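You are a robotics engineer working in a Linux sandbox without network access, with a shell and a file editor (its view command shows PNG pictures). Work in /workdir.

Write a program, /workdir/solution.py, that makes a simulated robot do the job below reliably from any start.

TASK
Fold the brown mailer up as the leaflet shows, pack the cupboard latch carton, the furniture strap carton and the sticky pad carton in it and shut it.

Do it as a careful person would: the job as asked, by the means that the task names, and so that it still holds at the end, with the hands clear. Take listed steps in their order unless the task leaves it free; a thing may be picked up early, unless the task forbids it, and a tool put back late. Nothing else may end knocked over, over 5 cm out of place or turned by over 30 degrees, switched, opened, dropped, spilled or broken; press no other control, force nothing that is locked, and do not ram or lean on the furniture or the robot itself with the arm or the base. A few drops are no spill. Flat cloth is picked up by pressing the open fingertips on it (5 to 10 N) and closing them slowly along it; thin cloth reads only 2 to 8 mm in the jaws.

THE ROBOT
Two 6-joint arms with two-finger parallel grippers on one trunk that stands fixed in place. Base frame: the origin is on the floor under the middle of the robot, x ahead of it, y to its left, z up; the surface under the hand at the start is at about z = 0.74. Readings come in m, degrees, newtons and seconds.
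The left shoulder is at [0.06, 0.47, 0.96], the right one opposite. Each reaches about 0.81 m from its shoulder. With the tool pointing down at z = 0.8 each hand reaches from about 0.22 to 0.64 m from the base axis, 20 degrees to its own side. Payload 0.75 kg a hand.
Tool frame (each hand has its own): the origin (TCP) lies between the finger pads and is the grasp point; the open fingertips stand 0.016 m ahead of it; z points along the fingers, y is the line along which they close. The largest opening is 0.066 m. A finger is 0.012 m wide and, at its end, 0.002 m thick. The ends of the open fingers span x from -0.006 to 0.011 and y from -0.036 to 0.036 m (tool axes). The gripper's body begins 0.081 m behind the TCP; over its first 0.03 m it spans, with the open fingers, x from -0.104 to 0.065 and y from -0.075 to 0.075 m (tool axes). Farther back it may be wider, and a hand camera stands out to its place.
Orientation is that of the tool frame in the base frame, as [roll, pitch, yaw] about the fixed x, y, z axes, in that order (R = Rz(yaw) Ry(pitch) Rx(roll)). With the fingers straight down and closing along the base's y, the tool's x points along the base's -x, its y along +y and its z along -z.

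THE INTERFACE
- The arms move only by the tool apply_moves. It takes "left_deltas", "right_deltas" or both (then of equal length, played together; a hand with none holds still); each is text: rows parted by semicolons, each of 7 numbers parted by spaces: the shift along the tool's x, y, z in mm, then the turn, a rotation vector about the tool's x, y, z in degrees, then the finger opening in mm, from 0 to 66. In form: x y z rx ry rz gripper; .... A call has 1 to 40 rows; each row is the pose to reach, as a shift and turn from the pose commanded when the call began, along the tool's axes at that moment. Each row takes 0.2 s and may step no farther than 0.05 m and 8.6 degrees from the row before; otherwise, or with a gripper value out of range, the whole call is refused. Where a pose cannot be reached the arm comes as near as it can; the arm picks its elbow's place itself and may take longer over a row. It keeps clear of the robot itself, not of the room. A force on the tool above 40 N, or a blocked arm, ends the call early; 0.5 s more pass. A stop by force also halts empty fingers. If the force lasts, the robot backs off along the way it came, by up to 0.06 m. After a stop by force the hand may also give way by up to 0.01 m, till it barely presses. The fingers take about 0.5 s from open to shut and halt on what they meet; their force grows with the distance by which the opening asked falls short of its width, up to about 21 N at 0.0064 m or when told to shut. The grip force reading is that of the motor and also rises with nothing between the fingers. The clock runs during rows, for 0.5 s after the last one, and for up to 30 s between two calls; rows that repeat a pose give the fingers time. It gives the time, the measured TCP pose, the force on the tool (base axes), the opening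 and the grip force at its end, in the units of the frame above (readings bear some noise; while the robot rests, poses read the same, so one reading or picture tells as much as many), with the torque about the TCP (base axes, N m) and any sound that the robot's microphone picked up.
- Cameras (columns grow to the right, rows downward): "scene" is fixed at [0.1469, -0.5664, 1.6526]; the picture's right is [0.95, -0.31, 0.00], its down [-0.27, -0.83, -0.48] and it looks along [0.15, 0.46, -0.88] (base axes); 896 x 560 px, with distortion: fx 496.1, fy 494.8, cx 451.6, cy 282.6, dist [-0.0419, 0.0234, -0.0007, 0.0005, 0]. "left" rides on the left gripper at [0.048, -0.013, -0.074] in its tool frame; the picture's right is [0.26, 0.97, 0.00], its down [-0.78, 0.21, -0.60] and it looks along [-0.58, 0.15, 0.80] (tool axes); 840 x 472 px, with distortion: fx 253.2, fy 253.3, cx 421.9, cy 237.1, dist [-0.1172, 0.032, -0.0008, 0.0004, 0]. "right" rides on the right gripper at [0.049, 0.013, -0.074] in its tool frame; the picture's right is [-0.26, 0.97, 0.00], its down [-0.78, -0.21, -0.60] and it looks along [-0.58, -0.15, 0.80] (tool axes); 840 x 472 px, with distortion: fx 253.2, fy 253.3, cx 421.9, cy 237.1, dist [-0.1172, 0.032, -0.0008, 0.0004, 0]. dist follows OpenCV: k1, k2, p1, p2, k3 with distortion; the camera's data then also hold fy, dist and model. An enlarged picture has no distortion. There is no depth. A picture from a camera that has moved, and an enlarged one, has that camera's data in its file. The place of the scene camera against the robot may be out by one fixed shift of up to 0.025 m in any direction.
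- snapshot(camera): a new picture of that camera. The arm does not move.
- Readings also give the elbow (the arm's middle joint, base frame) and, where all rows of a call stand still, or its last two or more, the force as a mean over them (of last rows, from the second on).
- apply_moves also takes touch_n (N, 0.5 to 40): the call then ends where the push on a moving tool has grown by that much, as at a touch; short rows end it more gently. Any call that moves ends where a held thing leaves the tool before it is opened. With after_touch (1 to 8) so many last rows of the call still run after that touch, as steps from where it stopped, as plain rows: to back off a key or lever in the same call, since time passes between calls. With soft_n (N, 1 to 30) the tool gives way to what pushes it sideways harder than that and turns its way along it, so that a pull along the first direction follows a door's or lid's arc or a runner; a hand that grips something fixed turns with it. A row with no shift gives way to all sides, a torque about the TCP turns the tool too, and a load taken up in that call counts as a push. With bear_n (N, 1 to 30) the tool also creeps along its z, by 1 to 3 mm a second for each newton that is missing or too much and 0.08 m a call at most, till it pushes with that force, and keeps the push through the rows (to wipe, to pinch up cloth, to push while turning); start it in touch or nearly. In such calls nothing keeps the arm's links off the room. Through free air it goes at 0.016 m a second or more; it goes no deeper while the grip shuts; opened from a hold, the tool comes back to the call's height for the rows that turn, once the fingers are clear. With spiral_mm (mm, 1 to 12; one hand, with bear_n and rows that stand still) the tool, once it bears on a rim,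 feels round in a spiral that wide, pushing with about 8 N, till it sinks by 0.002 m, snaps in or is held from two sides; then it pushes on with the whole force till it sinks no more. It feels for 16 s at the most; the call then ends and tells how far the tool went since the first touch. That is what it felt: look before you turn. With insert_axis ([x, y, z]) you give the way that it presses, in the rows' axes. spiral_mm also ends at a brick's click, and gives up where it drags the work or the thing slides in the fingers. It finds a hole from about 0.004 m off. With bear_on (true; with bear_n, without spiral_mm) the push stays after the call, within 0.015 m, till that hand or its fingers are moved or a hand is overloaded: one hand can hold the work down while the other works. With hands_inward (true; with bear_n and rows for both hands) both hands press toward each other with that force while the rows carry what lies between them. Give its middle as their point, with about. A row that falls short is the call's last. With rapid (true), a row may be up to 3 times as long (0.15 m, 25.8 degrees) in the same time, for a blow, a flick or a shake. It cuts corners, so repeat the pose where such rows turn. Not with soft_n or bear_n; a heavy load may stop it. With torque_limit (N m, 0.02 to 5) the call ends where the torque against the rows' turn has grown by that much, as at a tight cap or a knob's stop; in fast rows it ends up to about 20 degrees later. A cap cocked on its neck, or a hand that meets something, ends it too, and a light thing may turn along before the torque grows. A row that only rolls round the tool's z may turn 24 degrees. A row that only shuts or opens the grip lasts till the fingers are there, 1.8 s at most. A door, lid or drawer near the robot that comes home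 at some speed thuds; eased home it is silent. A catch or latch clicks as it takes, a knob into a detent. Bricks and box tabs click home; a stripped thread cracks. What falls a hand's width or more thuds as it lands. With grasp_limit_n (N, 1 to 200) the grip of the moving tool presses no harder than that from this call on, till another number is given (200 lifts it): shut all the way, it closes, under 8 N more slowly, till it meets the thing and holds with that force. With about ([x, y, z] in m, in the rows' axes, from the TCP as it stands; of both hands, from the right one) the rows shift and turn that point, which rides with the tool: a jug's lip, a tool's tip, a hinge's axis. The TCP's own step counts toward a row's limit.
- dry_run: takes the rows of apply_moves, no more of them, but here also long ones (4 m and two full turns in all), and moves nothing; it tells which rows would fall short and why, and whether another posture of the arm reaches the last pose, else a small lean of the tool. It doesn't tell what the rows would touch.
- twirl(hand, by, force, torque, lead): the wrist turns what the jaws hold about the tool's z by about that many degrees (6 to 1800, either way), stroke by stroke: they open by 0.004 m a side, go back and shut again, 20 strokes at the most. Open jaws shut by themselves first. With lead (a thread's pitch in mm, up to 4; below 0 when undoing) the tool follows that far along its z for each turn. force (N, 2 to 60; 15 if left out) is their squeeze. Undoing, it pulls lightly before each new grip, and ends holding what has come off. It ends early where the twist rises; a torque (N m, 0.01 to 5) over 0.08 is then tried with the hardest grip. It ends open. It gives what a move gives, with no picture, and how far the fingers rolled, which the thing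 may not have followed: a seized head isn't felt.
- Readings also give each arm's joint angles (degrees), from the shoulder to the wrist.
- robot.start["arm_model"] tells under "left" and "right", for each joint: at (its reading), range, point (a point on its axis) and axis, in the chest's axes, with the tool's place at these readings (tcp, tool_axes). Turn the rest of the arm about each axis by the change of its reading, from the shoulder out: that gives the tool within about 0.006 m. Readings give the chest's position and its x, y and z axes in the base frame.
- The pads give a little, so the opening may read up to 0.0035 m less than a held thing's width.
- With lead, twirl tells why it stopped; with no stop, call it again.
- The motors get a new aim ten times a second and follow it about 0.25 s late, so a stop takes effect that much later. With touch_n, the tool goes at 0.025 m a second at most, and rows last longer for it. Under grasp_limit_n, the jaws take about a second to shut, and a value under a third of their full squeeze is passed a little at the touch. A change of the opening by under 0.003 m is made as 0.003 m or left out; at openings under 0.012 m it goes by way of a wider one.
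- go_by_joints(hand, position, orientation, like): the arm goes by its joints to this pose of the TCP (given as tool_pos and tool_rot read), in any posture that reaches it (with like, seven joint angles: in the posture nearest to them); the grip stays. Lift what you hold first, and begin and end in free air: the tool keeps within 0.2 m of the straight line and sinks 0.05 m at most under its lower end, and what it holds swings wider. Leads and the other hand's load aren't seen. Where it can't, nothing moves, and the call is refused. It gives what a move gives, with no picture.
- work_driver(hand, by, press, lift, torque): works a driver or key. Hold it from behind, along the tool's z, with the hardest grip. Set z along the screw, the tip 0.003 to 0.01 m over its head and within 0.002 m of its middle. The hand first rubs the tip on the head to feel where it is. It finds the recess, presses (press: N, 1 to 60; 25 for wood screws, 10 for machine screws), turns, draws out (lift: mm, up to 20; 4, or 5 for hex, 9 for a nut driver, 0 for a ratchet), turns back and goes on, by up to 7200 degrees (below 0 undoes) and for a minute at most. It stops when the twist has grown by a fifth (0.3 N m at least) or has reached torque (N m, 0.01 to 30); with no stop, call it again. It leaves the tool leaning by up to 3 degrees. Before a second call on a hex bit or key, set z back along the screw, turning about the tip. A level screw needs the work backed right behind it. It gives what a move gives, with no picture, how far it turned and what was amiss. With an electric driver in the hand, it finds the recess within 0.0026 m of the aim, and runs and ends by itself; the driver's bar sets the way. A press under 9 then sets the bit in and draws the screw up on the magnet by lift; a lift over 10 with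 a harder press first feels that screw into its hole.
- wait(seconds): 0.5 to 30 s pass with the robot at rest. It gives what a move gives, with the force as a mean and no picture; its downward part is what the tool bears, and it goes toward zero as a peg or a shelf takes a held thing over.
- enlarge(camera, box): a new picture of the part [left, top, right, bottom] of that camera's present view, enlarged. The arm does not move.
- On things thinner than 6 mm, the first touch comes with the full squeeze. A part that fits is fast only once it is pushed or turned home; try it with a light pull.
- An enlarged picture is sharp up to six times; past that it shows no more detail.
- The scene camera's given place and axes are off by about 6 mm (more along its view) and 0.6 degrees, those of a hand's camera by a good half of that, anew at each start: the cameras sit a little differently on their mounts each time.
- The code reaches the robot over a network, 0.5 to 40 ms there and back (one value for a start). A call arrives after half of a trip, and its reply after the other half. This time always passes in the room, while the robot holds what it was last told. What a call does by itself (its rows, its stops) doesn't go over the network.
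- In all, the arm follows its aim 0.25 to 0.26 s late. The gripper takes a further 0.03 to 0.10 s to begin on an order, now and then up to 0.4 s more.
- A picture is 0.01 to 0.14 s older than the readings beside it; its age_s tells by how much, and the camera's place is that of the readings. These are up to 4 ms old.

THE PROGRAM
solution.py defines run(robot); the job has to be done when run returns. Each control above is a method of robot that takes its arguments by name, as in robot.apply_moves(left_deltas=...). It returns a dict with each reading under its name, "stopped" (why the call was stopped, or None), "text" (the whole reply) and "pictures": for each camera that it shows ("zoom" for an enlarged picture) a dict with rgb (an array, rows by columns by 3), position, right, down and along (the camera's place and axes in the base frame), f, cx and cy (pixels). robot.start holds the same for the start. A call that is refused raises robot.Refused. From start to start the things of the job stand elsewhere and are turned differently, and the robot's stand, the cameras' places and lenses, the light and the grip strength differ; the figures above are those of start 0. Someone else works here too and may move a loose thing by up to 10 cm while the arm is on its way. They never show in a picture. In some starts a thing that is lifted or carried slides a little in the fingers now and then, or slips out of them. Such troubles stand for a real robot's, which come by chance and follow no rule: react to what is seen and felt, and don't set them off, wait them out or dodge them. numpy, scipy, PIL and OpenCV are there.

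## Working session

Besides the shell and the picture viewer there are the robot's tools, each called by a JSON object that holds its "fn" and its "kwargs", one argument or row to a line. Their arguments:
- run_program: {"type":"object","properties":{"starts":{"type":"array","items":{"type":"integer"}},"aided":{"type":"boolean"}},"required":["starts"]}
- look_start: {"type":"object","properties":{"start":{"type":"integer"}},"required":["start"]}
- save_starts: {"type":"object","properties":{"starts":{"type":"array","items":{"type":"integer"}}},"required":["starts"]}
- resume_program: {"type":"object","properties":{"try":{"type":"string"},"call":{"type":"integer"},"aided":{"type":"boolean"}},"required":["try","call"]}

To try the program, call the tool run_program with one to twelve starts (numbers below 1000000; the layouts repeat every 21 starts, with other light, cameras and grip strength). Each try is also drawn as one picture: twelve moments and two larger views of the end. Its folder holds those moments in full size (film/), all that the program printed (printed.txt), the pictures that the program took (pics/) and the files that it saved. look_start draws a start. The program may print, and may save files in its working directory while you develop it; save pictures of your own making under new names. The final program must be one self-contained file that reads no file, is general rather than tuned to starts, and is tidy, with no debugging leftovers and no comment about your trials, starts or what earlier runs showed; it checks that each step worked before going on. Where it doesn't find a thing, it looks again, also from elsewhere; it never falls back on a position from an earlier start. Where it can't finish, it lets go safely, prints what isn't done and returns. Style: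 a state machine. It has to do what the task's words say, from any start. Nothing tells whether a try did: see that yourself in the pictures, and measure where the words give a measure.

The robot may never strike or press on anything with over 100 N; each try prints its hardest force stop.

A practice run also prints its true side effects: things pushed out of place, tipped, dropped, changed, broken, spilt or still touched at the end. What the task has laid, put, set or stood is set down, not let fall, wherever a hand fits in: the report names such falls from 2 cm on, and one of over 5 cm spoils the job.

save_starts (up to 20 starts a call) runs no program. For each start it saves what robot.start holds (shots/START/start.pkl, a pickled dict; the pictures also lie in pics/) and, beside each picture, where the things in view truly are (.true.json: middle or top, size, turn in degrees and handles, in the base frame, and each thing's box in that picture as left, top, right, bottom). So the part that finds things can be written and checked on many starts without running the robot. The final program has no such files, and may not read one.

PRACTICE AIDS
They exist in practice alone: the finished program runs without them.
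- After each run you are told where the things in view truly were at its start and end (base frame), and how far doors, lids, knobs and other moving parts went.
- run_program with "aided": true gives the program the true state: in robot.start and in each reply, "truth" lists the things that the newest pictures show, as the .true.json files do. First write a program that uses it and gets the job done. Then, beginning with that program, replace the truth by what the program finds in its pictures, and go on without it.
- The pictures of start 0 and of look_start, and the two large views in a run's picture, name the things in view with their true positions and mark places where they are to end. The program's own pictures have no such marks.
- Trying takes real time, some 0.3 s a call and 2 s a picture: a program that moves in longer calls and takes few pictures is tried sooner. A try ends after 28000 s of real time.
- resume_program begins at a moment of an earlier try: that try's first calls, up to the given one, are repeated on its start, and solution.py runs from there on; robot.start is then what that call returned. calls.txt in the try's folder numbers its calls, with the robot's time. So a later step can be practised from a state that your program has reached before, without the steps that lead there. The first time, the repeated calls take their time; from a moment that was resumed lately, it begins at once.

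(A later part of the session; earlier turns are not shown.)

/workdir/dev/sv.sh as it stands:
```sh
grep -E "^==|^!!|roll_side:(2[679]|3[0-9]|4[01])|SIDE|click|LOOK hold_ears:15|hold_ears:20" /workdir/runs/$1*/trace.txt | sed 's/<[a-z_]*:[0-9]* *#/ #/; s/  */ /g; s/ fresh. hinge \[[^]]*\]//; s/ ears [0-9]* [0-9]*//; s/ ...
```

{"fn": "run_program", "kwargs": {
  "starts": [59,44,48,52,54,57],
  "aided": true
}}

```text
start 59: the program ran to its end; ended at 1025 s after 640 calls; force stops 0; side effects: none; picture: runs/070_start59/film.png
truly, at the start (base frame, m): brown mailer middle [0.357, -0.015, 0.741], turned -59.0 degrees; cupboard latch carton middle [0.311, 0.303, 0.748], turned -33.0 degrees; brown mailer inside top [0.36, -0.013, 0.743], turned -59.0 degrees; furniture strap carton middle [0.304, -0.263, 0.748], turned 101.0 degrees; sticky pad carton middle [0.534, -0.287, 0.748], turned -120.0 degrees; brown mailer left back ear middle [0.375, 0.13, 0.741], turned to 0.0 degrees (shut 90.0, open 0.0); brown mailer left outer wall middle [0.291, 0.095, 0.741], turned to -0.0 degrees (shut 90.0, open 0.0); brown mailer right inner wall middle [0.46, -0.19, 0.741], turned to 0.0 degrees (shut 90.0, open 0.0); brown mailer left wall top middle [0.272, 0.128, 0.741], turned to 0.0 degrees (shut 90.0, open 0.0); brown mailer right wall top middle [0.441, -0.158, 0.741], turned to 0.0 degrees (shut 90.0, open 0.0); brown mailer left inner wall middle [0.253, 0.16, 0.741], turned to 0.0 degrees (shut 90.0, open 0.0); brown mailer right front ear middle [0.338, -0.16, 0.741], turned to -0.0 degrees (shut 90.0, open 0.0); brown mailer right outer wall middle [0.422, -0.125, 0.741], turned to -0.0 degrees (shut 90.0, open 0.0); brown mailer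 back wall middle [0.435, 0.032, 0.741], turned to -0.0 degrees (shut 90.0, open 0.0); brown mailer left lid wing middle [0.457, 0.17, 0.741], turned to 0.0 degrees (shut 90.0, open 0.0); brown mailer left front ear middle [0.221, 0.038, 0.741], turned to -0.0 degrees (shut 90.0, open 0.0)
truly, at the end (base frame, m): brown mailer right wall top middle [0.338, -0.092, 0.81], turned to 93.4 degrees (shut 90.0, open 0.0); brown mailer left wall top middle [0.34, 0.088, 0.81], turned to 93.6 degrees (shut 90.0, open 0.0); brown mailer right outer wall middle [0.338, -0.095, 0.776], turned to 89.6 degrees (shut 90.0, open 0.0); brown mailer left outer wall middle [0.34, 0.092, 0.776], turned to 89.6 degrees (shut 90.0, open 0.0); brown mailer right lid wing middle [0.34, -0.084, 0.783], turned to 89.7 degrees (shut 90.0, open 0.0); brown mailer right inner wall middle [0.339, -0.088, 0.776], turned to 86.0 degrees (shut 90.0, open 0.0); brown mailer left lid wing middle [0.342, 0.08, 0.783], turned to 90.1 degrees (shut 90.0, open 0.0); brown mailer left inner wall middle [0.34, 0.085, 0.776], turned to 85.8 degrees (shut 90.0, open 0.0); brown mailer lid middle [0.34, -0.002, 0.808], turned to 91.3 degrees (shut 90.0, open 0.0); brown mailer tuck flap middle [0.285, -0.001, 0.775], turned to 88.3 degrees (shut 90.0, open 0.0); brown mailer front wall middle [0.282, -0.001, 0.776], turned to 89.3 degrees (shut 90.0, open 0.0); brown mailer back wall middle [0.395, -0.002, 0.776], turned to 91.1 degrees (shut 90.0, open 0.0)
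truly, parts that move: brown mailer left back ear turns from 90 (shut) to 0 (open) degrees: 0 at the start, -61.1 to 172 on the way, 89.5 at the end; brown mailer left outer wall turns from 90 (shut) to 0 (open) degrees: -0 at the start, -0 to 90.4 on the way, 89.6 at the end; brown mailer right inner wall turns from 90 (shut) to 0 (open) degrees: 0 at the start, 0 to 103.1 on the way, 86 at the end; brown mailer left wall top turns from 90 (shut) to 0 (open) degrees: 0 at the start, -0.1 to 100.3 on the way, 93.6 at the end; brown mailer right wall top turns from 90 (shut) to 0 (open) degrees: 0 at the start, -0.2 to 98.4 on the way, 93.4 at the end; brown mailer left inner wall turns from 90 (shut) to 0 (open) degrees: 0 at the start, 0 to 108.2 on the way, 85.8 at the end; brown mailer right front ear turns from 90 (shut) to 0 (open) degrees: -0 at the start, -16.4 to 172 on the way, 89.5 at the end; brown mailer right outer wall turns from 90 (shut) to 0 (open) degrees: -0 at the start, -4.1 to 90.4 on the way, 89.6 at the end
the mailer is folded, packed and shut

start 44: the program ran to its end; ended at 1003 s after 631 calls; force stops 0; side effects: none; picture: runs/070_start44/film.png
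truly, at the start (base frame, m): brown mailer middle [0.323, -0.035, 0.741], turned -109.0 degrees; cupboard latch carton middle [0.394, 0.347, 0.748], turned -29.0 degrees; brown mailer inside top [0.327, -0.036, 0.743], turned -109.0 degrees; furniture strap carton middle [0.433, -0.279, 0.748], turned 149.0 degrees; sticky pad carton middle [0.417, -0.375, 0.748], turned 26.0 degrees; brown mailer left front ear middle [0.275, 0.103, 0.741], turned to -0.0 degrees (shut 90.0, open 0.0); brown mailer left outer wall middle [0.364, 0.087, 0.741], turned to -0.0 degrees (shut 90.0, open 0.0); brown mailer front wall middle [0.237, -0.006, 0.741], turned to 0.0 degrees (shut 90.0, open 0.0); brown mailer right back ear middle [0.371, -0.172, 0.741], turned to 0.0 degrees (shut 90.0, open 0.0); brown mailer left wall top middle [0.376, 0.123, 0.741], turned to 0.0 degrees (shut 90.0, open 0.0); brown mailer right wall top middle [0.27, -0.192, 0.741], turned to 0.0 degrees (shut 90.0, open 0.0); brown mailer right outer wall middle [0.282, -0.156, 0.741], turned to -0.0 degrees (shut 90.0, open 0.0); brown mailer right inner wall middle [0.258, -0.227, 0.741], turned to 0.0 degrees (shut 90.0, open 0.0); brown mailer right lid wing middle [0.459, -0.194, 0.741], turned to 0.0 degrees (shut 90.0, open 0.0); brown mailer left inner wall middle [0.388, 0.158, 0.741], turned to 0.0 degrees (shut 90.0, open 0.0); brown mailer left back ear middle [0.445, 0.046, 0.741], turned to 0.0 degrees (shut 90.0, open 0.0)
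truly, at the end (base frame, m): brown mailer right wall top middle [0.342, -0.097, 0.81], turned to 92.8 degrees (shut 90.0, open 0.0); brown mailer left wall top middle [0.345, 0.083, 0.81], turned to 93.5 degrees (shut 90.0, open 0.0); brown mailer right outer wall middle [0.342, -0.1, 0.776], turned to 89.6 degrees (shut 90.0, open 0.0); brown mailer right lid wing middle [0.344, -0.089, 0.783], turned to 89.5 degrees (shut 90.0, open 0.0); brown mailer left outer wall middle [0.345, 0.087, 0.776], turned to 89.6 degrees (shut 90.0, open 0.0); brown mailer right inner wall middle [0.342, -0.093, 0.776], turned to 86.6 degrees (shut 90.0, open 0.0); brown mailer left lid wing middle [0.346, 0.075, 0.783], turned to 89.7 degrees (shut 90.0, open 0.0); brown mailer left inner wall middle [0.345, 0.079, 0.776], turned to 85.9 degrees (shut 90.0, open 0.0); brown mailer lid middle [0.344, -0.007, 0.808], turned to 91.3 degrees (shut 90.0, open 0.0); brown mailer front wall middle [0.287, -0.006, 0.776], turned to 89.3 degrees (shut 90.0, open 0.0); brown mailer back wall middle [0.399, -0.008, 0.776], turned to 91.1 degrees (shut 90.0, open 0.0)
truly, parts that move: brown mailer left front ear turns from 90 (shut) to 0 (open) degrees: -0 at the start, -51.8 to 172 on the way, 89.5 at the end; brown mailer left outer wall turns from 90 (shut) to 0 (open) degrees: -0 at the start, -0 to 90.5 on the way, 89.6 at the end; brown mailer front wall turns from 90 (shut) to 0 (open) degrees: 0 at the start, 0 to 146.7 on the way, 89.3 at the end; brown mailer right back ear turns from 90 (shut) to 0 (open) degrees: 0 at the start, -13.1 to 172 on the way, 89.5 at the end; brown mailer left wall top turns from 90 (shut) to 0 (open) degrees: 0 at the start, -0.1 to 100.1 on the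 way, 93.5 at the end; brown mailer right wall top turns from 90 (shut) to 0 (open) degrees: 0 at the start, -0.1 to 98.2 on the way, 92.8 at the end; brown mailer right outer wall turns from 90 (shut) to 0 (open) degrees: -0 at the start, -5.8 to 90.5 on the way, 89.6 at the end; brown mailer right inner wall turns from 90 (shut) to 0 (open) degrees: 0 at the start, 0 to 110.8 on the way, 86.6 at the end
the mailer is folded, packed and shut

start 48: the program ran to its end; ended at 1023 s after 641 calls; force stops 0; side effects: none; picture: runs/070_start48/film.png
truly, at the start (base frame, m): brown mailer middle [0.301, -0.15, 0.741], turned -82.0 degrees; cupboard latch carton middle [0.428, 0.332, 0.748], turned 144.0 degrees; brown mailer inside top [0.305, -0.149, 0.743], turned -82.0 degrees; furniture strap carton middle [0.326, -0.365, 0.751], turned 42.0 degrees; sticky pad carton middle [0.464, -0.388, 0.748], turned 46.0 degrees; brown mailer left wall top middle [0.279, 0.015, 0.741], turned to 0.0 degrees (shut 90.0, open 0.0); brown mailer left outer wall middle [0.284, -0.023, 0.741], turned to -0.0 degrees (shut 90.0, open 0.0); brown mailer left inner wall middle [0.274, 0.052, 0.741], turned to 0.0 degrees (shut 90.0, open 0.0); brown mailer left back ear middle [0.375, -0.024, 0.741], turned to 0.0 degrees (shut 90.0, open 0.0); brown mailer left front ear middle [0.197, -0.047, 0.741], turned to -0.0 degrees (shut 90.0, open 0.0); brown mailer back wall middle [0.392, -0.137, 0.741], turned to -0.0 degrees (shut 90.0, open 0.0); brown mailer left lid wing middle [0.466, -0.019, 0.741], turned to 0.0 degrees (shut 90.0, open 0.0); brown mailer front wall middle [0.211, -0.162, 0.741], turned to -0.0 degrees (shut 90.0, open 0.0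); brown mailer lid middle [0.48, -0.126, 0.741], turned to -0.0 degrees (shut 90.0, open 0.0); brown mailer right inner wall middle [0.328, -0.351, 0.741], turned to 0.0 degrees (shut 90.0, open 0.0); brown mailer right wall top middle [0.323, -0.314, 0.741], turned to -0.0 degrees (shut 90.0, open 0.0)
truly, at the end (base frame, m): brown mailer middle [0.343, -0.002, 0.741], turned -90.0 degrees; cupboard latch carton middle [0.344, 0.001, 0.751], turned 92.0 degrees; brown mailer inside top [0.347, -0.002, 0.743], turned -90.0 degrees; brown mailer left wall top middle [0.343, 0.088, 0.81], turned to 93.2 degrees (shut 90.0, open 0.0); brown mailer right wall top middle [0.343, -0.093, 0.81], turned to 90.5 degrees (shut 90.0, open 0.0); brown mailer left outer wall middle [0.343, 0.091, 0.776], turned to 89.6 degrees (shut 90.0, open 0.0); brown mailer right outer wall middle [0.343, -0.096, 0.776], turned to 89.6 degrees (shut 90.0, open 0.0); brown mailer left lid wing middle [0.344, 0.08, 0.783], turned to 90.0 degrees (shut 90.0, open 0.0); brown mailer right front ear middle [0.312, -0.093, 0.775], turned to 89.5 degrees (shut 90.0, open 0.0); brown mailer right lid wing middle [0.345, -0.084, 0.783], turned to 90.4 degrees (shut 90.0, open 0.0); brown mailer left inner wall middle [0.343, 0.084, 0.776], turned to 86.2 degrees (shut 90.0, open 0.0); brown mailer right inner wall middle [0.343, -0.089, 0.776], turned to 89.0 degrees (shut 90.0, open 0.0); brown mailer left back ear middle [0.374, 0.088, 0.774], turned to 89.5 degrees (shut 90.0, open 0.0); brown mailer right back ear middle [0.374, -0.092, 0.774], turned to 89.5 degrees (shut 90.0, open 0.0); brown mailer lid middle [0.343, -0.002, 0.808], turned to 91.3 degrees (shut 90.0, open 0.0); brown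 mailer tuck flap middle [0.289, -0.002, 0.775], turned to 88.3 degrees (shut 90.0, open 0.0)
truly, parts that move: brown mailer left wall top turns from 90 (shut) to 0 (open) degrees: 0 at the start, -0.1 to 100.2 on the way, 93.2 at the end; brown mailer left outer wall turns from 90 (shut) to 0 (open) degrees: -0 at the start, -0 to 90.4 on the way, 89.6 at the end; brown mailer left inner wall turns from 90 (shut) to 0 (open) degrees: 0 at the start, 0 to 100.4 on the way, 86.2 at the end; brown mailer left back ear turns from 90 (shut) to 0 (open) degrees: 0 at the start, -62.1 to 172 on the way, 89.5 at the end; brown mailer left front ear turns from 90 (shut) to 0 (open) degrees: -0 at the start, -52.5 to 172 on the way, 89.5 at the end; brown mailer back wall turns from 90 (shut) to 0 (open) degrees: -0 at the start, -0 to 144.3 on the way, 91.1 at the end; brown mailer left lid wing turns from 90 (shut) to 0 (open) degrees: 0 at the start, -4.6 to 172 on the way, 90 at the end; brown mailer front wall turns from 90 (shut) to 0 (open) degrees: -0 at the start, -0 to 146.9 on the way, 89.3 at the end
fold the back wall: the left back ear did not come up
the mailer is folded, packed and shut

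start 52: the program ran to its end; ended at 1098 s after 687 calls; force stops 0; side effects: none; picture: runs/070_start52/film.png
truly, at the start (base frame, m): brown mailer middle [0.291, -0.082, 0.741], turned -62.0 degrees; cupboard latch carton middle [0.287, 0.332, 0.748], turned 51.0 degrees; brown mailer inside top [0.295, -0.08, 0.743], turned -62.0 degrees; furniture strap carton middle [0.282, -0.386, 0.748], turned -179.0 degrees; sticky pad carton middle [0.418, -0.379, 0.748], turned -3.0 degrees; brown mailer left back ear middle [0.316, 0.062, 0.741], turned to 0.0 degrees (shut 90.0, open 0.0); brown mailer left outer wall middle [0.231, 0.031, 0.741], turned to -0.0 degrees (shut 90.0, open 0.0); brown mailer left wall top middle [0.213, 0.064, 0.741], turned to 0.0 degrees (shut 90.0, open 0.0); brown mailer back wall middle [0.372, -0.039, 0.741], turned to -0.0 degrees (shut 90.0, open 0.0); brown mailer left inner wall middle [0.195, 0.097, 0.741], turned to 0.0 degrees (shut 90.0, open 0.0); brown mailer right inner wall middle [0.387, -0.261, 0.741], turned to 0.0 degrees (shut 90.0, open 0.0); brown mailer right front ear middle [0.267, -0.226, 0.741], turned to -0.0 degrees (shut 90.0, open 0.0); brown mailer right wall top middle [0.37, -0.228, 0.741], turned to 0.0 degrees (shut 90.0, open 0.0); brown mailer left lid wing middle [0.399, 0.098, 0.741], turned to 0.0 degrees (shut 90.0, open 0.0); brown mailer left front ear middle [0.158, -0.023, 0.741], turned to -0.0 degrees (shut 90.0, open 0.0); brown mailer right outer wall middle [0.352, -0.195, 0.741], turned to -0.0 degrees (shut 90.0, open 0.0)
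truly, at the end (base frame, m): brown mailer middle [0.34, 0.005, 0.741], turned -88.0 degrees; furniture strap carton middle [0.338, 0.002, 0.768], turned -89.0 degrees; sticky pad carton middle [0.339, 0.007, 0.784], turned 92.0 degrees; brown mailer right wall top middle [0.343, -0.085, 0.81], turned to 92.3 degrees (shut 90.0, open 0.0); brown mailer left wall top middle [0.337, 0.095, 0.81], turned to 93.3 degrees (shut 90.0, open 0.0); brown mailer left outer wall middle [0.337, 0.098, 0.776], turned to 89.6 degrees (shut 90.0, open 0.0); brown mailer right outer wall middle [0.343, -0.088, 0.776], turned to 89.6 degrees (shut 90.0, open 0.0); brown mailer right front ear middle [0.311, -0.086, 0.775], turned to 89.5 degrees (shut 90.0, open 0.0); brown mailer left lid wing middle [0.339, 0.087, 0.783], turned to 90.1 degrees (shut 90.0, open 0.0); brown mailer left front ear middle [0.305, 0.094, 0.775], turned to 89.5 degrees (shut 90.0, open 0.0); brown mailer right lid wing middle [0.344, -0.077, 0.783], turned to 90.3 degrees (shut 90.0, open 0.0); brown mailer left inner wall middle [0.337, 0.091, 0.776], turned to 86.1 degrees (shut 90.0, open 0.0); brown mailer right inner wall middle [0.343, -0.081, 0.776], turned to 87.1 degrees (shut 90.0, open 0.0); brown mailer left back ear middle [0.368, 0.096, 0.774], turned to 89.5 degrees (shut 90.0, open 0.0); brown mailer right back ear middle [0.373, -0.084, 0.774], turned to 89.5 degrees (shut 90.0, open 0.0); brown mailer lid middle [0.34, 0.005, 0.808], turned to 91.3 degrees (shut 90.0, open 0.0)
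truly, parts that move: brown mailer left back ear turns from 90 (shut) to 0 (open) degrees: 0 at the start, -61.9 to 172 on the way, 89.5 at the end; brown mailer left outer wall turns from 90 (shut) to 0 (open) degrees: -0 at the start, -0.1 to 90.4 on the way, 89.6 at the end; brown mailer left wall top turns from 90 (shut) to 0 (open) degrees: 0 at the start, -0.2 to 100.7 on the way, 93.3 at the end; brown mailer back wall turns from 90 (shut) to 0 (open) degrees: -0 at the start, -0 to 144.3 on the way, 91.1 at the end; brown mailer left inner wall turns from 90 (shut) to 0 (open) degrees: 0 at the start, 0 to 109.1 on the way, 86.1 at the end; brown mailer right inner wall turns from 90 (shut) to 0 (open) degrees: 0 at the start, 0 to 110.8 on the way, 87.1 at the end; brown mailer right front ear turns from 90 (shut) to 0 (open) degrees: -0 at the start, -17 to 172 on the way, 89.5 at the end; brown mailer right wall top turns from 90 (shut) to 0 (open) degrees: 0 at the start, -0.2 to 94.4 on the way, 92.3 at the end
fold the back wall: the left back ear did not come up
fold the right side: the back wall stands at 73 degrees
the mailer is folded, packed and shut

start 54: the program ran to its end; ended at 1156 s after 700 calls; force stops 0; side effects: none; picture: runs/070_start54/film.png
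truly, at the start (base frame, m): brown mailer middle [0.324, -0.059, 0.742], turned -61.0 degrees; cupboard latch carton middle [0.29, 0.308, 0.748], turned 138.0 degrees; brown mailer inside top [0.328, -0.057, 0.743], turned -61.0 degrees; furniture strap carton middle [0.458, -0.244, 0.751], turned -105.0 degrees; sticky pad carton middle [0.317, -0.347, 0.748], turned -7.0 degrees; brown mailer left back ear middle [0.345, 0.086, 0.741], turned to 0.0 degrees (shut 90.0, open 0.0); brown mailer back wall middle [0.403, -0.014, 0.741], turned to 0.0 degrees (shut 90.0, open 0.0); brown mailer left outer wall middle [0.261, 0.053, 0.742], turned to -0.0 degrees (shut 90.0, open 0.0); brown mailer left lid wing middle [0.428, 0.124, 0.741], turned to 0.0 degrees (shut 90.0, open 0.0); brown mailer left wall top middle [0.242, 0.086, 0.741], turned to 0.0 degrees (shut 90.0, open 0.0); brown mailer lid middle [0.481, 0.03, 0.741], turned to -0.0 degrees (shut 90.0, open 0.0); brown mailer left inner wall middle [0.224, 0.118, 0.741], turned to 0.0 degrees (shut 90.0, open 0.0); brown mailer left front ear middle [0.189, -0.003, 0.742], turned to -0.0 degrees (shut 90.0, open 0.0); brown mailer right front ear middle [0.303, -0.203, 0.742], turned to -0.0 degrees (shut 90.0, open 0.0); brown mailer front wall middle [0.245, -0.103, 0.742], turned to -0.0 degrees (shut 90.0, open 0.0); brown mailer right back ear middle [0.459, -0.115, 0.741], turned to 0.0 degrees (shut 90.0, open 0.0)
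truly, at the end (base frame, m): brown mailer right wall top middle [0.348, -0.096, 0.81], turned to 93.2 degrees (shut 90.0, open 0.0); brown mailer left wall top middle [0.348, 0.085, 0.81], turned to 93.2 degrees (shut 90.0, open 0.0); brown mailer right outer wall middle [0.348, -0.099, 0.776], turned to 89.6 degrees (shut 90.0, open 0.0); brown mailer left outer wall middle [0.348, 0.088, 0.776], turned to 89.6 degrees (shut 90.0, open 0.0); brown mailer right front ear middle [0.317, -0.095, 0.775], turned to 89.5 degrees (shut 90.0, open 0.0); brown mailer right lid wing middle [0.35, -0.087, 0.783], turned to 89.9 degrees (shut 90.0, open 0.0); brown mailer left lid wing middle [0.35, 0.077, 0.783], turned to 89.6 degrees (shut 90.0, open 0.0); brown mailer right inner wall middle [0.348, -0.092, 0.776], turned to 86.2 degrees (shut 90.0, open 0.0); brown mailer left inner wall middle [0.348, 0.081, 0.776], turned to 86.2 degrees (shut 90.0, open 0.0); brown mailer lid middle [0.349, -0.005, 0.808], turned to 91.4 degrees (shut 90.0, open 0.0); brown mailer tuck flap middle [0.295, -0.005, 0.775], turned to 88.2 degrees (shut 90.0, open 0.0); brown mailer front wall middle [0.291, -0.005, 0.776], turned to 89.4 degrees (shut 90.0, open 0.0); brown mailer back wall middle [0.404, -0.005, 0.776], turned to 90.9 degrees (shut 90.0, open 0.0); mailer leaflet middle [0.75, -0.085, 0.873], turned -102.0 degrees
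truly, parts that move: brown mailer left back ear turns from 90 (shut) to 0 (open) degrees: 0 at the start, -62.3 to 172 on the way, 89.5 at the end; brown mailer back wall turns from 90 (shut) to 0 (open) degrees: 0 at the start, 0 to 144.4 on the way, 90.9 at the end; brown mailer left outer wall turns from 90 (shut) to 0 (open) degrees: -0 at the start, -0 to 90.4 on the way, 89.6 at the end; brown mailer left lid wing turns from 90 (shut) to 0 (open) degrees: 0 at the start, -5.2 to 172 on the way, 89.6 at the end; brown mailer left wall top turns from 90 (shut) to 0 (open) degrees: 0 at the start, -0.2 to 100.3 on the way, 93.2 at the end; brown mailer lid turns from 90 (shut) to 0 (open) degrees: -0 at the start, -80.4 to 91.5 on the way, 91.4 at the end; brown mailer left inner wall turns from 90 (shut) to 0 (open) degrees: 0 at the start, 0 to 110.4 on the way, 86.2 at the end; brown mailer left front ear turns from 90 (shut) to 0 (open) degrees: -0 at the start, -52.1 to 172 on the way, 89.5 at the end
fold the right side: the tabs of the right side have not clicked
shut the lid: the tuck flap stands at 63 degrees
the mailer is folded, packed and shut

start 57: the program ran to its end; ended at 1075 s after 660 calls; force stops 0; side effects: none; picture: runs/070_start57/film.png
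truly, at the start (base frame, m): brown mailer middle [0.324, -0.086, 0.741], turned -124.0 degrees; cupboard latch carton middle [0.265, 0.318, 0.748], turned 178.0 degrees; brown mailer inside top [0.328, -0.088, 0.743], turned -124.0 degrees; furniture strap carton middle [0.298, -0.396, 0.748], turned 36.0 degrees; sticky pad carton middle [0.498, -0.371, 0.748], turned 114.0 degrees; brown mailer right lid wing middle [0.413, -0.276, 0.741], turned to 0.0 degrees (shut 90.0, open 0.0); brown mailer right back ear middle [0.334, -0.231, 0.741], turned to 0.0 degrees (shut 90.0, open 0.0); brown mailer right wall top middle [0.231, -0.222, 0.741], turned to 0.0 degrees (shut 90.0, open 0.0); brown mailer right outer wall middle [0.252, -0.191, 0.741], turned to -0.0 degrees (shut 90.0, open 0.0); brown mailer left front ear middle [0.315, 0.06, 0.741], turned to -0.0 degrees (shut 90.0, open 0.0); brown mailer lid middle [0.473, -0.187, 0.741], turned to -0.0 degrees (shut 90.0, open 0.0); brown mailer right inner wall middle [0.21, -0.253, 0.741], turned to 0.0 degrees (shut 90.0, open 0.0); brown mailer back wall middle [0.4, -0.137, 0.741], turned to -0.0 degrees (shut 90.0, open 0.0); brown mailer front wall middle [0.249, -0.034, 0.741], turned to 0.0 degrees (shut 90.0, open 0.0); brown mailer left outer wall middle [0.397, 0.02, 0.741], turned to -0.0 degrees (shut 90.0, open 0.0); brown mailer tuck flap middle [0.544, -0.236, 0.741], turned to -0.0 degrees (shut 90.0, open 0.0)
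truly, at the end (base frame, m): brown mailer middle [0.339, -0.003, 0.741], turned -90.0 degrees; furniture strap carton middle [0.338, -0.002, 0.768], turned 89.0 degrees; brown mailer right wall top middle [0.339, -0.093, 0.811], turned to 90.0 degrees (shut 90.0, open 0.0); brown mailer left wall top middle [0.339, 0.087, 0.81], turned to 93.0 degrees (shut 90.0, open 0.0); brown mailer right outer wall middle [0.339, -0.096, 0.776], turned to 89.6 degrees (shut 90.0, open 0.0); brown mailer left outer wall middle [0.339, 0.091, 0.776], turned to 89.6 degrees (shut 90.0, open 0.0); brown mailer right front ear middle [0.307, -0.093, 0.775], turned to 89.5 degrees (shut 90.0, open 0.0); brown mailer right lid wing middle [0.34, -0.085, 0.783], turned to 90.2 degrees (shut 90.0, open 0.0); brown mailer right inner wall middle [0.339, -0.089, 0.777], turned to 89.4 degrees (shut 90.0, open 0.0); brown mailer left front ear middle [0.307, 0.087, 0.775], turned to 89.5 degrees (shut 90.0, open 0.0); brown mailer left lid wing middle [0.34, 0.079, 0.783], turned to 90.1 degrees (shut 90.0, open 0.0); brown mailer left inner wall middle [0.339, 0.084, 0.776], turned to 86.4 degrees (shut 90.0, open 0.0); brown mailer right back ear middle [0.369, -0.093, 0.774], turned to 89.5 degrees (shut 90.0, open 0.0); brown mailer left back ear middle [0.37, 0.087, 0.774], turned to 89.5 degrees (shut 90.0, open 0.0); brown mailer lid middle [0.339, -0.003, 0.808], turned to 91.3 degrees (shut 90.0, open 0.0); brown mailer tuck flap middle [0.285, -0.003, 0.775], turned to 88.4 degrees (shut 90.0, open 0.0)
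truly, parts that move: brown mailer right lid wing turns from 90 (shut) to 0 (open) degrees: 0 at the start, -0.1 to 172 on the way, 90.2 at the end; brown mailer right back ear turns from 90 (shut) to 0 (open) degrees: 0 at the start, -12.2 to 172 on the way, 89.5 at the end; brown mailer right wall top turns from 90 (shut) to 0 (open) degrees: 0 at the start, -0.2 to 99.7 on the way, 90 at the end; brown mailer right outer wall turns from 90 (shut) to 0 (open) degrees: -0 at the start, -4.7 to 90.5 on the way, 89.6 at the end; brown mailer left front ear turns from 90 (shut) to 0 (open) degrees: -0 at the start, -52 to 172 on the way, 89.5 at the end; brown mailer lid turns from 90 (shut) to 0 (open) degrees: -0 at the start, -80.8 to 91.4 on the way, 91.3 at the end; brown mailer right inner wall turns from 90 (shut) to 0 (open) degrees: 0 at the start, 0 to 111.8 on the way, 89.4 at the end; brown mailer back wall turns from 90 (shut) to 0 (open) degrees: -0 at the start, -0 to 144.5 on the way, 91.1 at the end
fold the right side: the tabs of the right side have not clicked
the mailer is folded, packed and shut
```

```bash
cd /workdir/dev && grep -h " CAL" /workdir/runs/070_start59/trace.txt; for s in 48 52; do grep -B16 "did not come up" /workdir/runs/070_start$s/trace.txt | cut -c1-170 | sed 's/<[a-z_]*:[0-9]* *#/ #/; s/  */ /g'; done; grep -A14 "lift_edge:2" /workdir/runs/070_start44/trace.txt | head -14 | cut -c1-170 | sed 's/<[a-z_]*:[0-9]* *#/ #/; s/  */ /g'; grep -h "LOOK lift_edge:1[0-9]" /workdir/runs/0{67,69,70}_start*/trace.txt | grep swing | sed 's/.*z[0-9] t[0-9]//' | tr '\n' ' ' | sed 's/([0-9]s)//g; s/  */ /g'
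```

```text
 CAL [356.7 -14.7 740. ] 30.9 [0.5 0.6 0.5 0.5 0.3 0.5 0.8 0.4 0.5 0.7] 0s
 CAL [307.8  -4.8 740. ] 3.3 [1.  1.2 0.6 0.5 0.7 0.8 0.8 0.5 0.8 0.5 0.7 0.5] 1s
 LOOK hold_base:6<swing_wall:23 p44 [298.5 -14.6] 0.5 691/697 691/697 | dB -2.5 1.4 0.5 z1 t0 (0s)
 hold_base:7 #137 r tip [-28.1 -14.6 9.9] err [ 1.9 0.4 -0.1] F [1 2 2] w0.0
 hold_base:8 #138 r tip [-29.6 -14.5 3.1] err [0.4 0.5 0.3] F [0 0 5] w0.0
 bear_down:2 #139 r tip [-29.4 -14.7 3.1] err [0.6 0.3 0.3] F [ 0 -1 26] w0.0
 lift_edge:2 #140 l tip [100.6 121.4 47.5] err [-0.4 -2.1 -2.5] F [-5 4 1] w50.4
 LOOK lift_edge:3<swing_wall:25 p46 [299.2 -14.8] 0.5 231/240 231/240 | dB -1.8 1.2 0.5 z0 t0 (0s)
 lift_edge:12 #144 l tip [ 99.8 121.9 14.8] err [-1.2 -0.9 1.2] F [ 1 -1 1] w50.4
 lift_edge:14 #147 l tip [103.4 121.7 3.2] err [ 2.4 -1.1 -0.4] F [ 3 -4 10] w50.2
 lift_edge:15 #148 l tip [100.6 115.5 3.8] err [-0.4 -1.2 0.2] F [-3 8 2] w51.0
 lift_edge:17 #149 l tip [100.9 115.3 14.6] err [-0.1 -0.9 -0.4] F [ 7 -1 -3] w51.0
 lift_edge:17 #150 l tip [ 91.8 105.3 25.4] err [-9.2 -9. 0.3] F [ 5 -5 -3] w50.4
 lift_edge:17 #151 l tip [ 91.9 102.4 33.5] err [-9. -8.6 -1.2] F [ 5 -4 -2] w50.4
 lift_edge:17 #152 l tip [ 91.9 100.4 40.2] err [-8.9 -6. -3.2] F [ 5 -5 -3] w50.4
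 lift_edge:17 #153 l tip [93.2 97.8 46.2] err [-7.6 -2.9 -5. ] F [ 5 -4 -2] w50.4
 lift_edge:18 #154 l tip [100. 126.3 67.9] err [-0.8 1.4 -0.7] F [ 5 -4 -3] w50.4
 LOOK lift_edge:20<swing_wall:25 p47 [298.8 -14.6] 0.4 204/204 204/204 | dB -2.2 1.4 0.4 z0 t0 lbe=-2(0) (0s)
!! the left back ear did not come up
 hold_base:7 #140 r tip [-28.5 -16.1 10.5] err [ 1.5 -1.1 0.5] F [0 0 2] w0.0
 hold_base:8 #141 r tip [-30.2 -15.4 2.8] err [-0.2 -0.4 -0. ] F [1 0 2] w0.0
 bear_down:2 #142 r tip [-30. -15.2 2.1] err [ 0. -0.2 -0.7] F [ 0 0 23] w0.0
 bear_down:5 #143 r tip [-30. -15.2 2.1] err [ 0. -0.2 -0.7] F [-1 1 26] w0.0
 lift_edge:2 #144 l tip [ 99.4 122.2 47.4] err [-1.6 -1.3 -2.6] F [-4 3 0] w49.5
 LOOK lift_edge:3<swing_wall:25 p49 [298.7 -0.6] 0.8 226/238 226/238 | dB -1.3 -2.6 -0.2 z0 t0 (0s)
 lift_edge:12 #148 l tip [ 99.6 122.8 13.5] err [-1.4 0. -0. ] F [0 0 2] w49.5
 lift_edge:14 #153 l tip [103. 121. 3.4] err [ 2. -1.7 -0.1] F [0 1 9] w49.5
 lift_edge:15 #154 l tip [102.8 116.1 3.6] err [ 1.8 -0.7 0.1] F [-5 11 7] w50.6
 lift_edge:17 #155 l tip [102.7 116.1 11.5] err [ 1.7 -0.2 -3.5] F [ 7 1 -3] w50.4
 lift_edge:17 #156 l tip [ 92.4 104. 23.3] err [ -8.6 -10.3 -1.8] F [ 5 -5 -3] w49.5
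 lift_edge:17 #157 l tip [ 92.1 101.9 31.3] err [-8.9 -9.1 -3.3] F [ 5 -4 -2] w49.5
 lift_edge:17 #158 l tip [91.9 99.9 38.9] err [-9. -6.5 -4.5] F [ 4 -5 -3] w49.5
 lift_edge:17 #159 l tip [94. 96.7 43.3] err [-7. -3.9 -7.8] F [ 6 -4 -4] w49.5
 lift_edge:18 #160 l tip [100.7 125.8 66.8] err [-0.2 0.9 -1.7] F [ 4 -4 -3] w49.5
 LOOK lift_edge:20<swing_wall:25 p50 [298.4 -0.5] 0.8 195/195 195/195 | dB -1.6 -2.5 -0.2 z0 t0 lbe=-1(0) (0s)
!! the left back ear did not come up
 lift_edge:2 #145 l tip [ 99.3 123.6 49.2] err [-1.7 0.1 -0.8] F [-4 3 1] w49.1
 LOOK lift_edge:3<swing_wall:25 p48 [300.4 2.2] -2.5 227/239 227/239 | dB -4.6 3.2 0.5 z0 t0 (0s)
 lift_edge:12 #149 l tip [100.1 123.7 12.1] err [-0.9 0.9 -1.4] F [-1 1 2] w49.1
 lift_edge:14 #152 l tip [102.8 121.3 3.2] err [ 1.8 -1.5 -0.2] F [-1 0 6] w48.8
 lift_edge:15 #153 l tip [101. 115.9 3.6] err [ 0. -0.9 0.1] F [-2 10 4] w49.9
 lift_edge:17 #154 l tip [101.1 115.7 13.2] err [ 0.1 -0.5 -1.7] F [ 6 2 -3] w49.9
 lift_edge:17 #155 l tip [101.3 114.4 22.5] err [ 0.3 0. -2.4] F [ 6 2 -2] w49.9
 lift_edge:17 #156 l tip [101.2 111.2 32.6] err [ 0.2 0.1 -1.9] F [5 2 0] w49.7
 lift_edge:17 #157 l tip [101.4 107.5 40.7] err [ 0.4 1.1 -2.6] F [5 2 0] w49.7
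 lift_edge:17 #158 l tip [101.1 101.8 49.1] err [ 0.1 1.1 -2. ] F [5 1 1] w49.5
 lift_edge:18 #159 l tip [101.5 125.3 68.4] err [ 0.5 0.4 -0.2] F [ 5 -3 -3] w49.1
 LOOK lift_edge:20<swing_wall:25 p49 [300.5 2.3] -2.5 195/195 195/195 | dB -4.5 3.3 0.5 z0 t0 lbe=19(19) (0s)
 swing_wall:27 #162 l tip [104.7 139.1 33.6] err [1.2 0.6 0.8] F [-4 2 2] w35.6
 swing_wall:29 #166 l tip [105.6 94.7 12. ] err [2.1 2.4 0.8] F [-4 3 2] w14.3
```

```bash
cd /workdir/dev && for s in 54 57; do awk '/== fold the right side/{n++} n==1' /workdir/runs/070_start$s/trace.txt | grep "hold_ears\|roll_side:2[5-9]\|roll_side:3[0-5]\|roll_side:40\|TEXT\|!!" | cut -c1-170 | sed 's/<[a-z_]*:[0-9]* *#/ #/; s/  */ /g; s/stopped in row.*//' | tail -22; echo; done;  awk '/== fold the right side/{n++} n==1' /workdir/runs/070_start52/trace.txt | grep -v "travel\|recover" | cut -c1-170 | sed 's/<[a-z_]*:[0-9]* *#/ #/; s/  */ /g'
```

```text
 bear_down:2 #319 l tip [ 1.1 91. 59.5] err [1. 0.8 0.5] F [-1 0 26] w32.3
 LOOK hold_ears:15<side:11 p86 [393.3 -7.9] 0.7 357/465 357/465 | dB -5.7 0.1 -0.3 z0 t0 fw=89(89) bw=84(87) lfe=88(86) lbe=91(90) (1s)
 roll_side:25 #346 r tip [ -2. -97.9 74.4] err [ 1. -1.1 -1.1] F [-3 -3 2] w24.4
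 roll_side:26 #347 r tip [ -1.7 -86.6 69.7] err [ 1.3 0.2 -1.2] F [-5 -8 6] w24.1
 roll_side:27 #348 r tip [ -3.2 -83.1 52.7] err [-0.2 3.7 -1.2] F [ 2 1 15] w26.4
 roll_side:29 #349 r tip [ -4.8 -76.3 20. ] err [-1.8 1.9 -1.2] F [-3 -4 3] w46.2
 TEXT 
 roll_side:31 #351 r tip [ -1.4 -86.1 25. ] err [1.6 1.5 4. ] F [ 2 5 -3] w17.8
 roll_side:32 #352 r tip [ -3.2 -85.9 20.8] err [-0.2 4.1 5.8] F [ 0 1 10] w14.5
 roll_side:34 #353 r tip [ -2.8 -86.8 20. ] err [0.2 3.2 5. ] F [-2 -2 15] w8.9
 roll_side:35 #354 r tip [ -1.2 -80.2 25.5] err [1.8 2.9 7.3] F [-2 -5 2] w29.7
 roll_side:31 #355 r tip [ -0.7 -86. 26.8] err [2.3 1.6 5.9] F [ 3 5 -2] w17.2
 roll_side:32 #356 r tip [ -2.1 -86.3 21.6] err [0.9 3.7 6.6] F [ 0 2 10] w11.6
 roll_side:34 #357 r tip [ -2. -86.7 21.3] err [1. 3.3 6.3] F [ 1 1 16] w8.9
 roll_side:35 #358 r tip [ -1.9 -78.9 25.6] err [1.1 4.2 7.4] F [-2 -5 2] w30.4
 TEXT 
 roll_side:31 #360 r tip [ -1.8 -84.3 27.7] err [1.2 3.3 6.7] F [ 2 4 -2] w16.2
 roll_side:32 #361 r tip [ -2.8 -84.5 21. ] err [0.2 5.5 6. ] F [ 1 3 10] w15.8
 roll_side:34 #362 r tip [ -2.6 -86. 20.5] err [0.4 4. 5.5] F [ 2 3 15] w8.9
 roll_side:35 #363 r tip [ -1.9 -78.7 25.4] err [1.1 4.4 7.2] F [-2 -4 2] w30.0
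 roll_side:40 #366 r tip [ -1.3 -76.6 72.5] err [1.7 2.4 4.5] F [-1 -1 24] w0.0
!! the tabs of the right side have not clicked

 bear_down:5 #300 l tip [ 0.8 91.1 59.6] err [0.7 1.1 0.6] F [-5 3 26] w32.6
 LOOK hold_ears:15<side:11 p81 [392.7 -9.9] 1.3 398/495 398/495 | dB 1.7 1.1 0.3 z0 t0 fw=89(89) bw=84(86) lfe=88(88) lbe=90(92) (1s)
 roll_side:25 #328 r tip [ -1.8 -98. 74.4] err [ 1.2 -1.2 -1. ] F [-4 -3 3] w24.0
 roll_side:26 #329 r tip [ -2. -85.7 68.8] err [ 1. 1. -2.2] F [-4 -8 5] w24.0
 roll_side:27 #330 r tip [ -6. -82.4 52. ] err [-3. 4.4 -1.9] F [-2 -3 18] w25.7
 roll_side:29 #331 r tip [ -5.2 -76.5 19.9] err [-2.2 1.7 -1.3] F [-2 -4 3] w46.9
 TEXT 
 roll_side:31 #333 r tip [ -5.7 -84.1 21.4] err [-2.7 3.5 0.4] F [ 1 3 -5] w15.8
 roll_side:32 #334 r tip [ -5. -85.8 17.5] err [-2. 4.2 2.5] F [0 0 8] w13.3
 roll_side:34 #335 r tip [ -4.6 -87. 17.1] err [-1.6 3. 2.1] F [-1 -1 15] w8.8
 roll_side:35 #336 r tip [ -3.6 -78.4 23.1] err [-0.6 4.7 4.9] F [-3 -4 1] w30.4
 roll_side:31 #337 r tip [ -1.8 -82.7 26. ] err [1.2 4.9 5.1] F [ 4 7 -3] w17.2
 roll_side:32 #338 r tip [ -2.6 -83.4 20.4] err [0.4 6.6 5.4] F [ 2 4 10] w14.5
 roll_side:34 #339 r tip [ -2.4 -84.3 19.7] err [0.6 5.7 4.7] F [ 1 2 12] w8.8
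 roll_side:35 #340 r tip [ -2.6 -77.8 24.3] err [0.4 5.4 6.1] F [-3 -5 2] w30.1
 TEXT 
 roll_side:31 #342 r tip [ -2.9 -81.5 25.5] err [0.1 6.1 4.5] F [ 2 4 -4] w16.7
 roll_side:32 #343 r tip [ -3.7 -82.5 19.6] err [-0.7 7.5 4.6] F [ 1 3 10] w14.5
 roll_side:34 #344 r tip [ -3.7 -83.4 18.8] err [-0.7 6.6 3.8] F [-1 1 14] w8.8
 roll_side:35 #345 r tip [ -3.8 -77. 22.6] err [-0.8 6.1 4.4] F [-3 -4 2] w29.9
 roll_side:40 #348 r tip [ -2.2 -76. 72.8] err [0.8 3. 4.8] F [ 0 1 26] w0.0
!! the tabs of the right side have not clicked

== fold the right side ck07_331.pkl t482 real490
 hold_ears:4 #332 l tip [ -2.2 85.7 127.6] err [-2.2 -2.3 -0.4] F [-4 4 -1] w66.0
 LOOK hold_ears:5<side:11 p89 [388.5 -5.7] -2.2 506/535 507/535 | dB -2.5 -3.7 -0.2 z0 t0 fw=71(71) bw=70(69) lfe=91(91) lbe=89(90) (1s)
 press_ears:10 #336 l tip [39.9 93.3 77.7] err [ 2.3 2.5 -1.2] F [ 1 -1 2] w0.0
 press_ears:12 #341 l tip [34.1 87.5 68.6] err [-3.5 -3.3 -0.3] F [ 0 -1 11] w0.0
 press_ears:15 #342 l tip [26.2 95.9 67.6] err [9.6 5.2 8.6] F [ 5 -2 7] w0.0
 hold_ears:9 #343 l tip [27.7 97.8 98.7] err [1.5 1.9 1.2] F [ 0 -1 -5] w0.0
 hold_ears:10 #344 l tip [ -2.9 89. 130.7] err [-2. 0.1 2.7] F [ 4 -4 -3] w65.8
 LOOK hold_ears:11<side:11 p91 [389.1 -5.9] -1.8 509/536 510/536 | dB -2.9 -3.9 -0.8 z0 t0 fw=71(71) bw=75(74) lfe=91(90) lbe=88(90) (1s)
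 press_ears:10 #348 l tip [-4. 90.7 77. ] err [-2. 0.3 -0.9] F [-1 0 2] w65.8
 press_ears:12 #353 l tip [ 0.9 95.3 66.8] err [ 2.9 4.9 -1.1] F [ 0 2 15] w65.1
 press_ears:15 #354 l tip [ 1.8 95.3 54.8] err [ 1.8 4.9 -4.2] F [-1 1 8] w34.5
 bear_down:2 #355 l tip [ 3.3 95.5 54. ] err [ 3.2 5.1 -5. ] F [ 0 1 18] w34.8
 bear_down:5 #356 l tip [ 3.1 95.5 54. ] err [ 3. 5.1 -5.1] F [-1 2 24] w34.3
 LOOK hold_ears:15<side:11 p93 [385.8 -5.4] -0.7 394/438 393/436 | dB -2.2 -3.4 -0.7 z0 t0 fw=92(92) bw=73(73) lfe=89(88) lbe=90(93) (1s)
!! the back wall stands at 73 degrees
 [f94] dB -2.2 -3.4 -0.7 z0 t0
```

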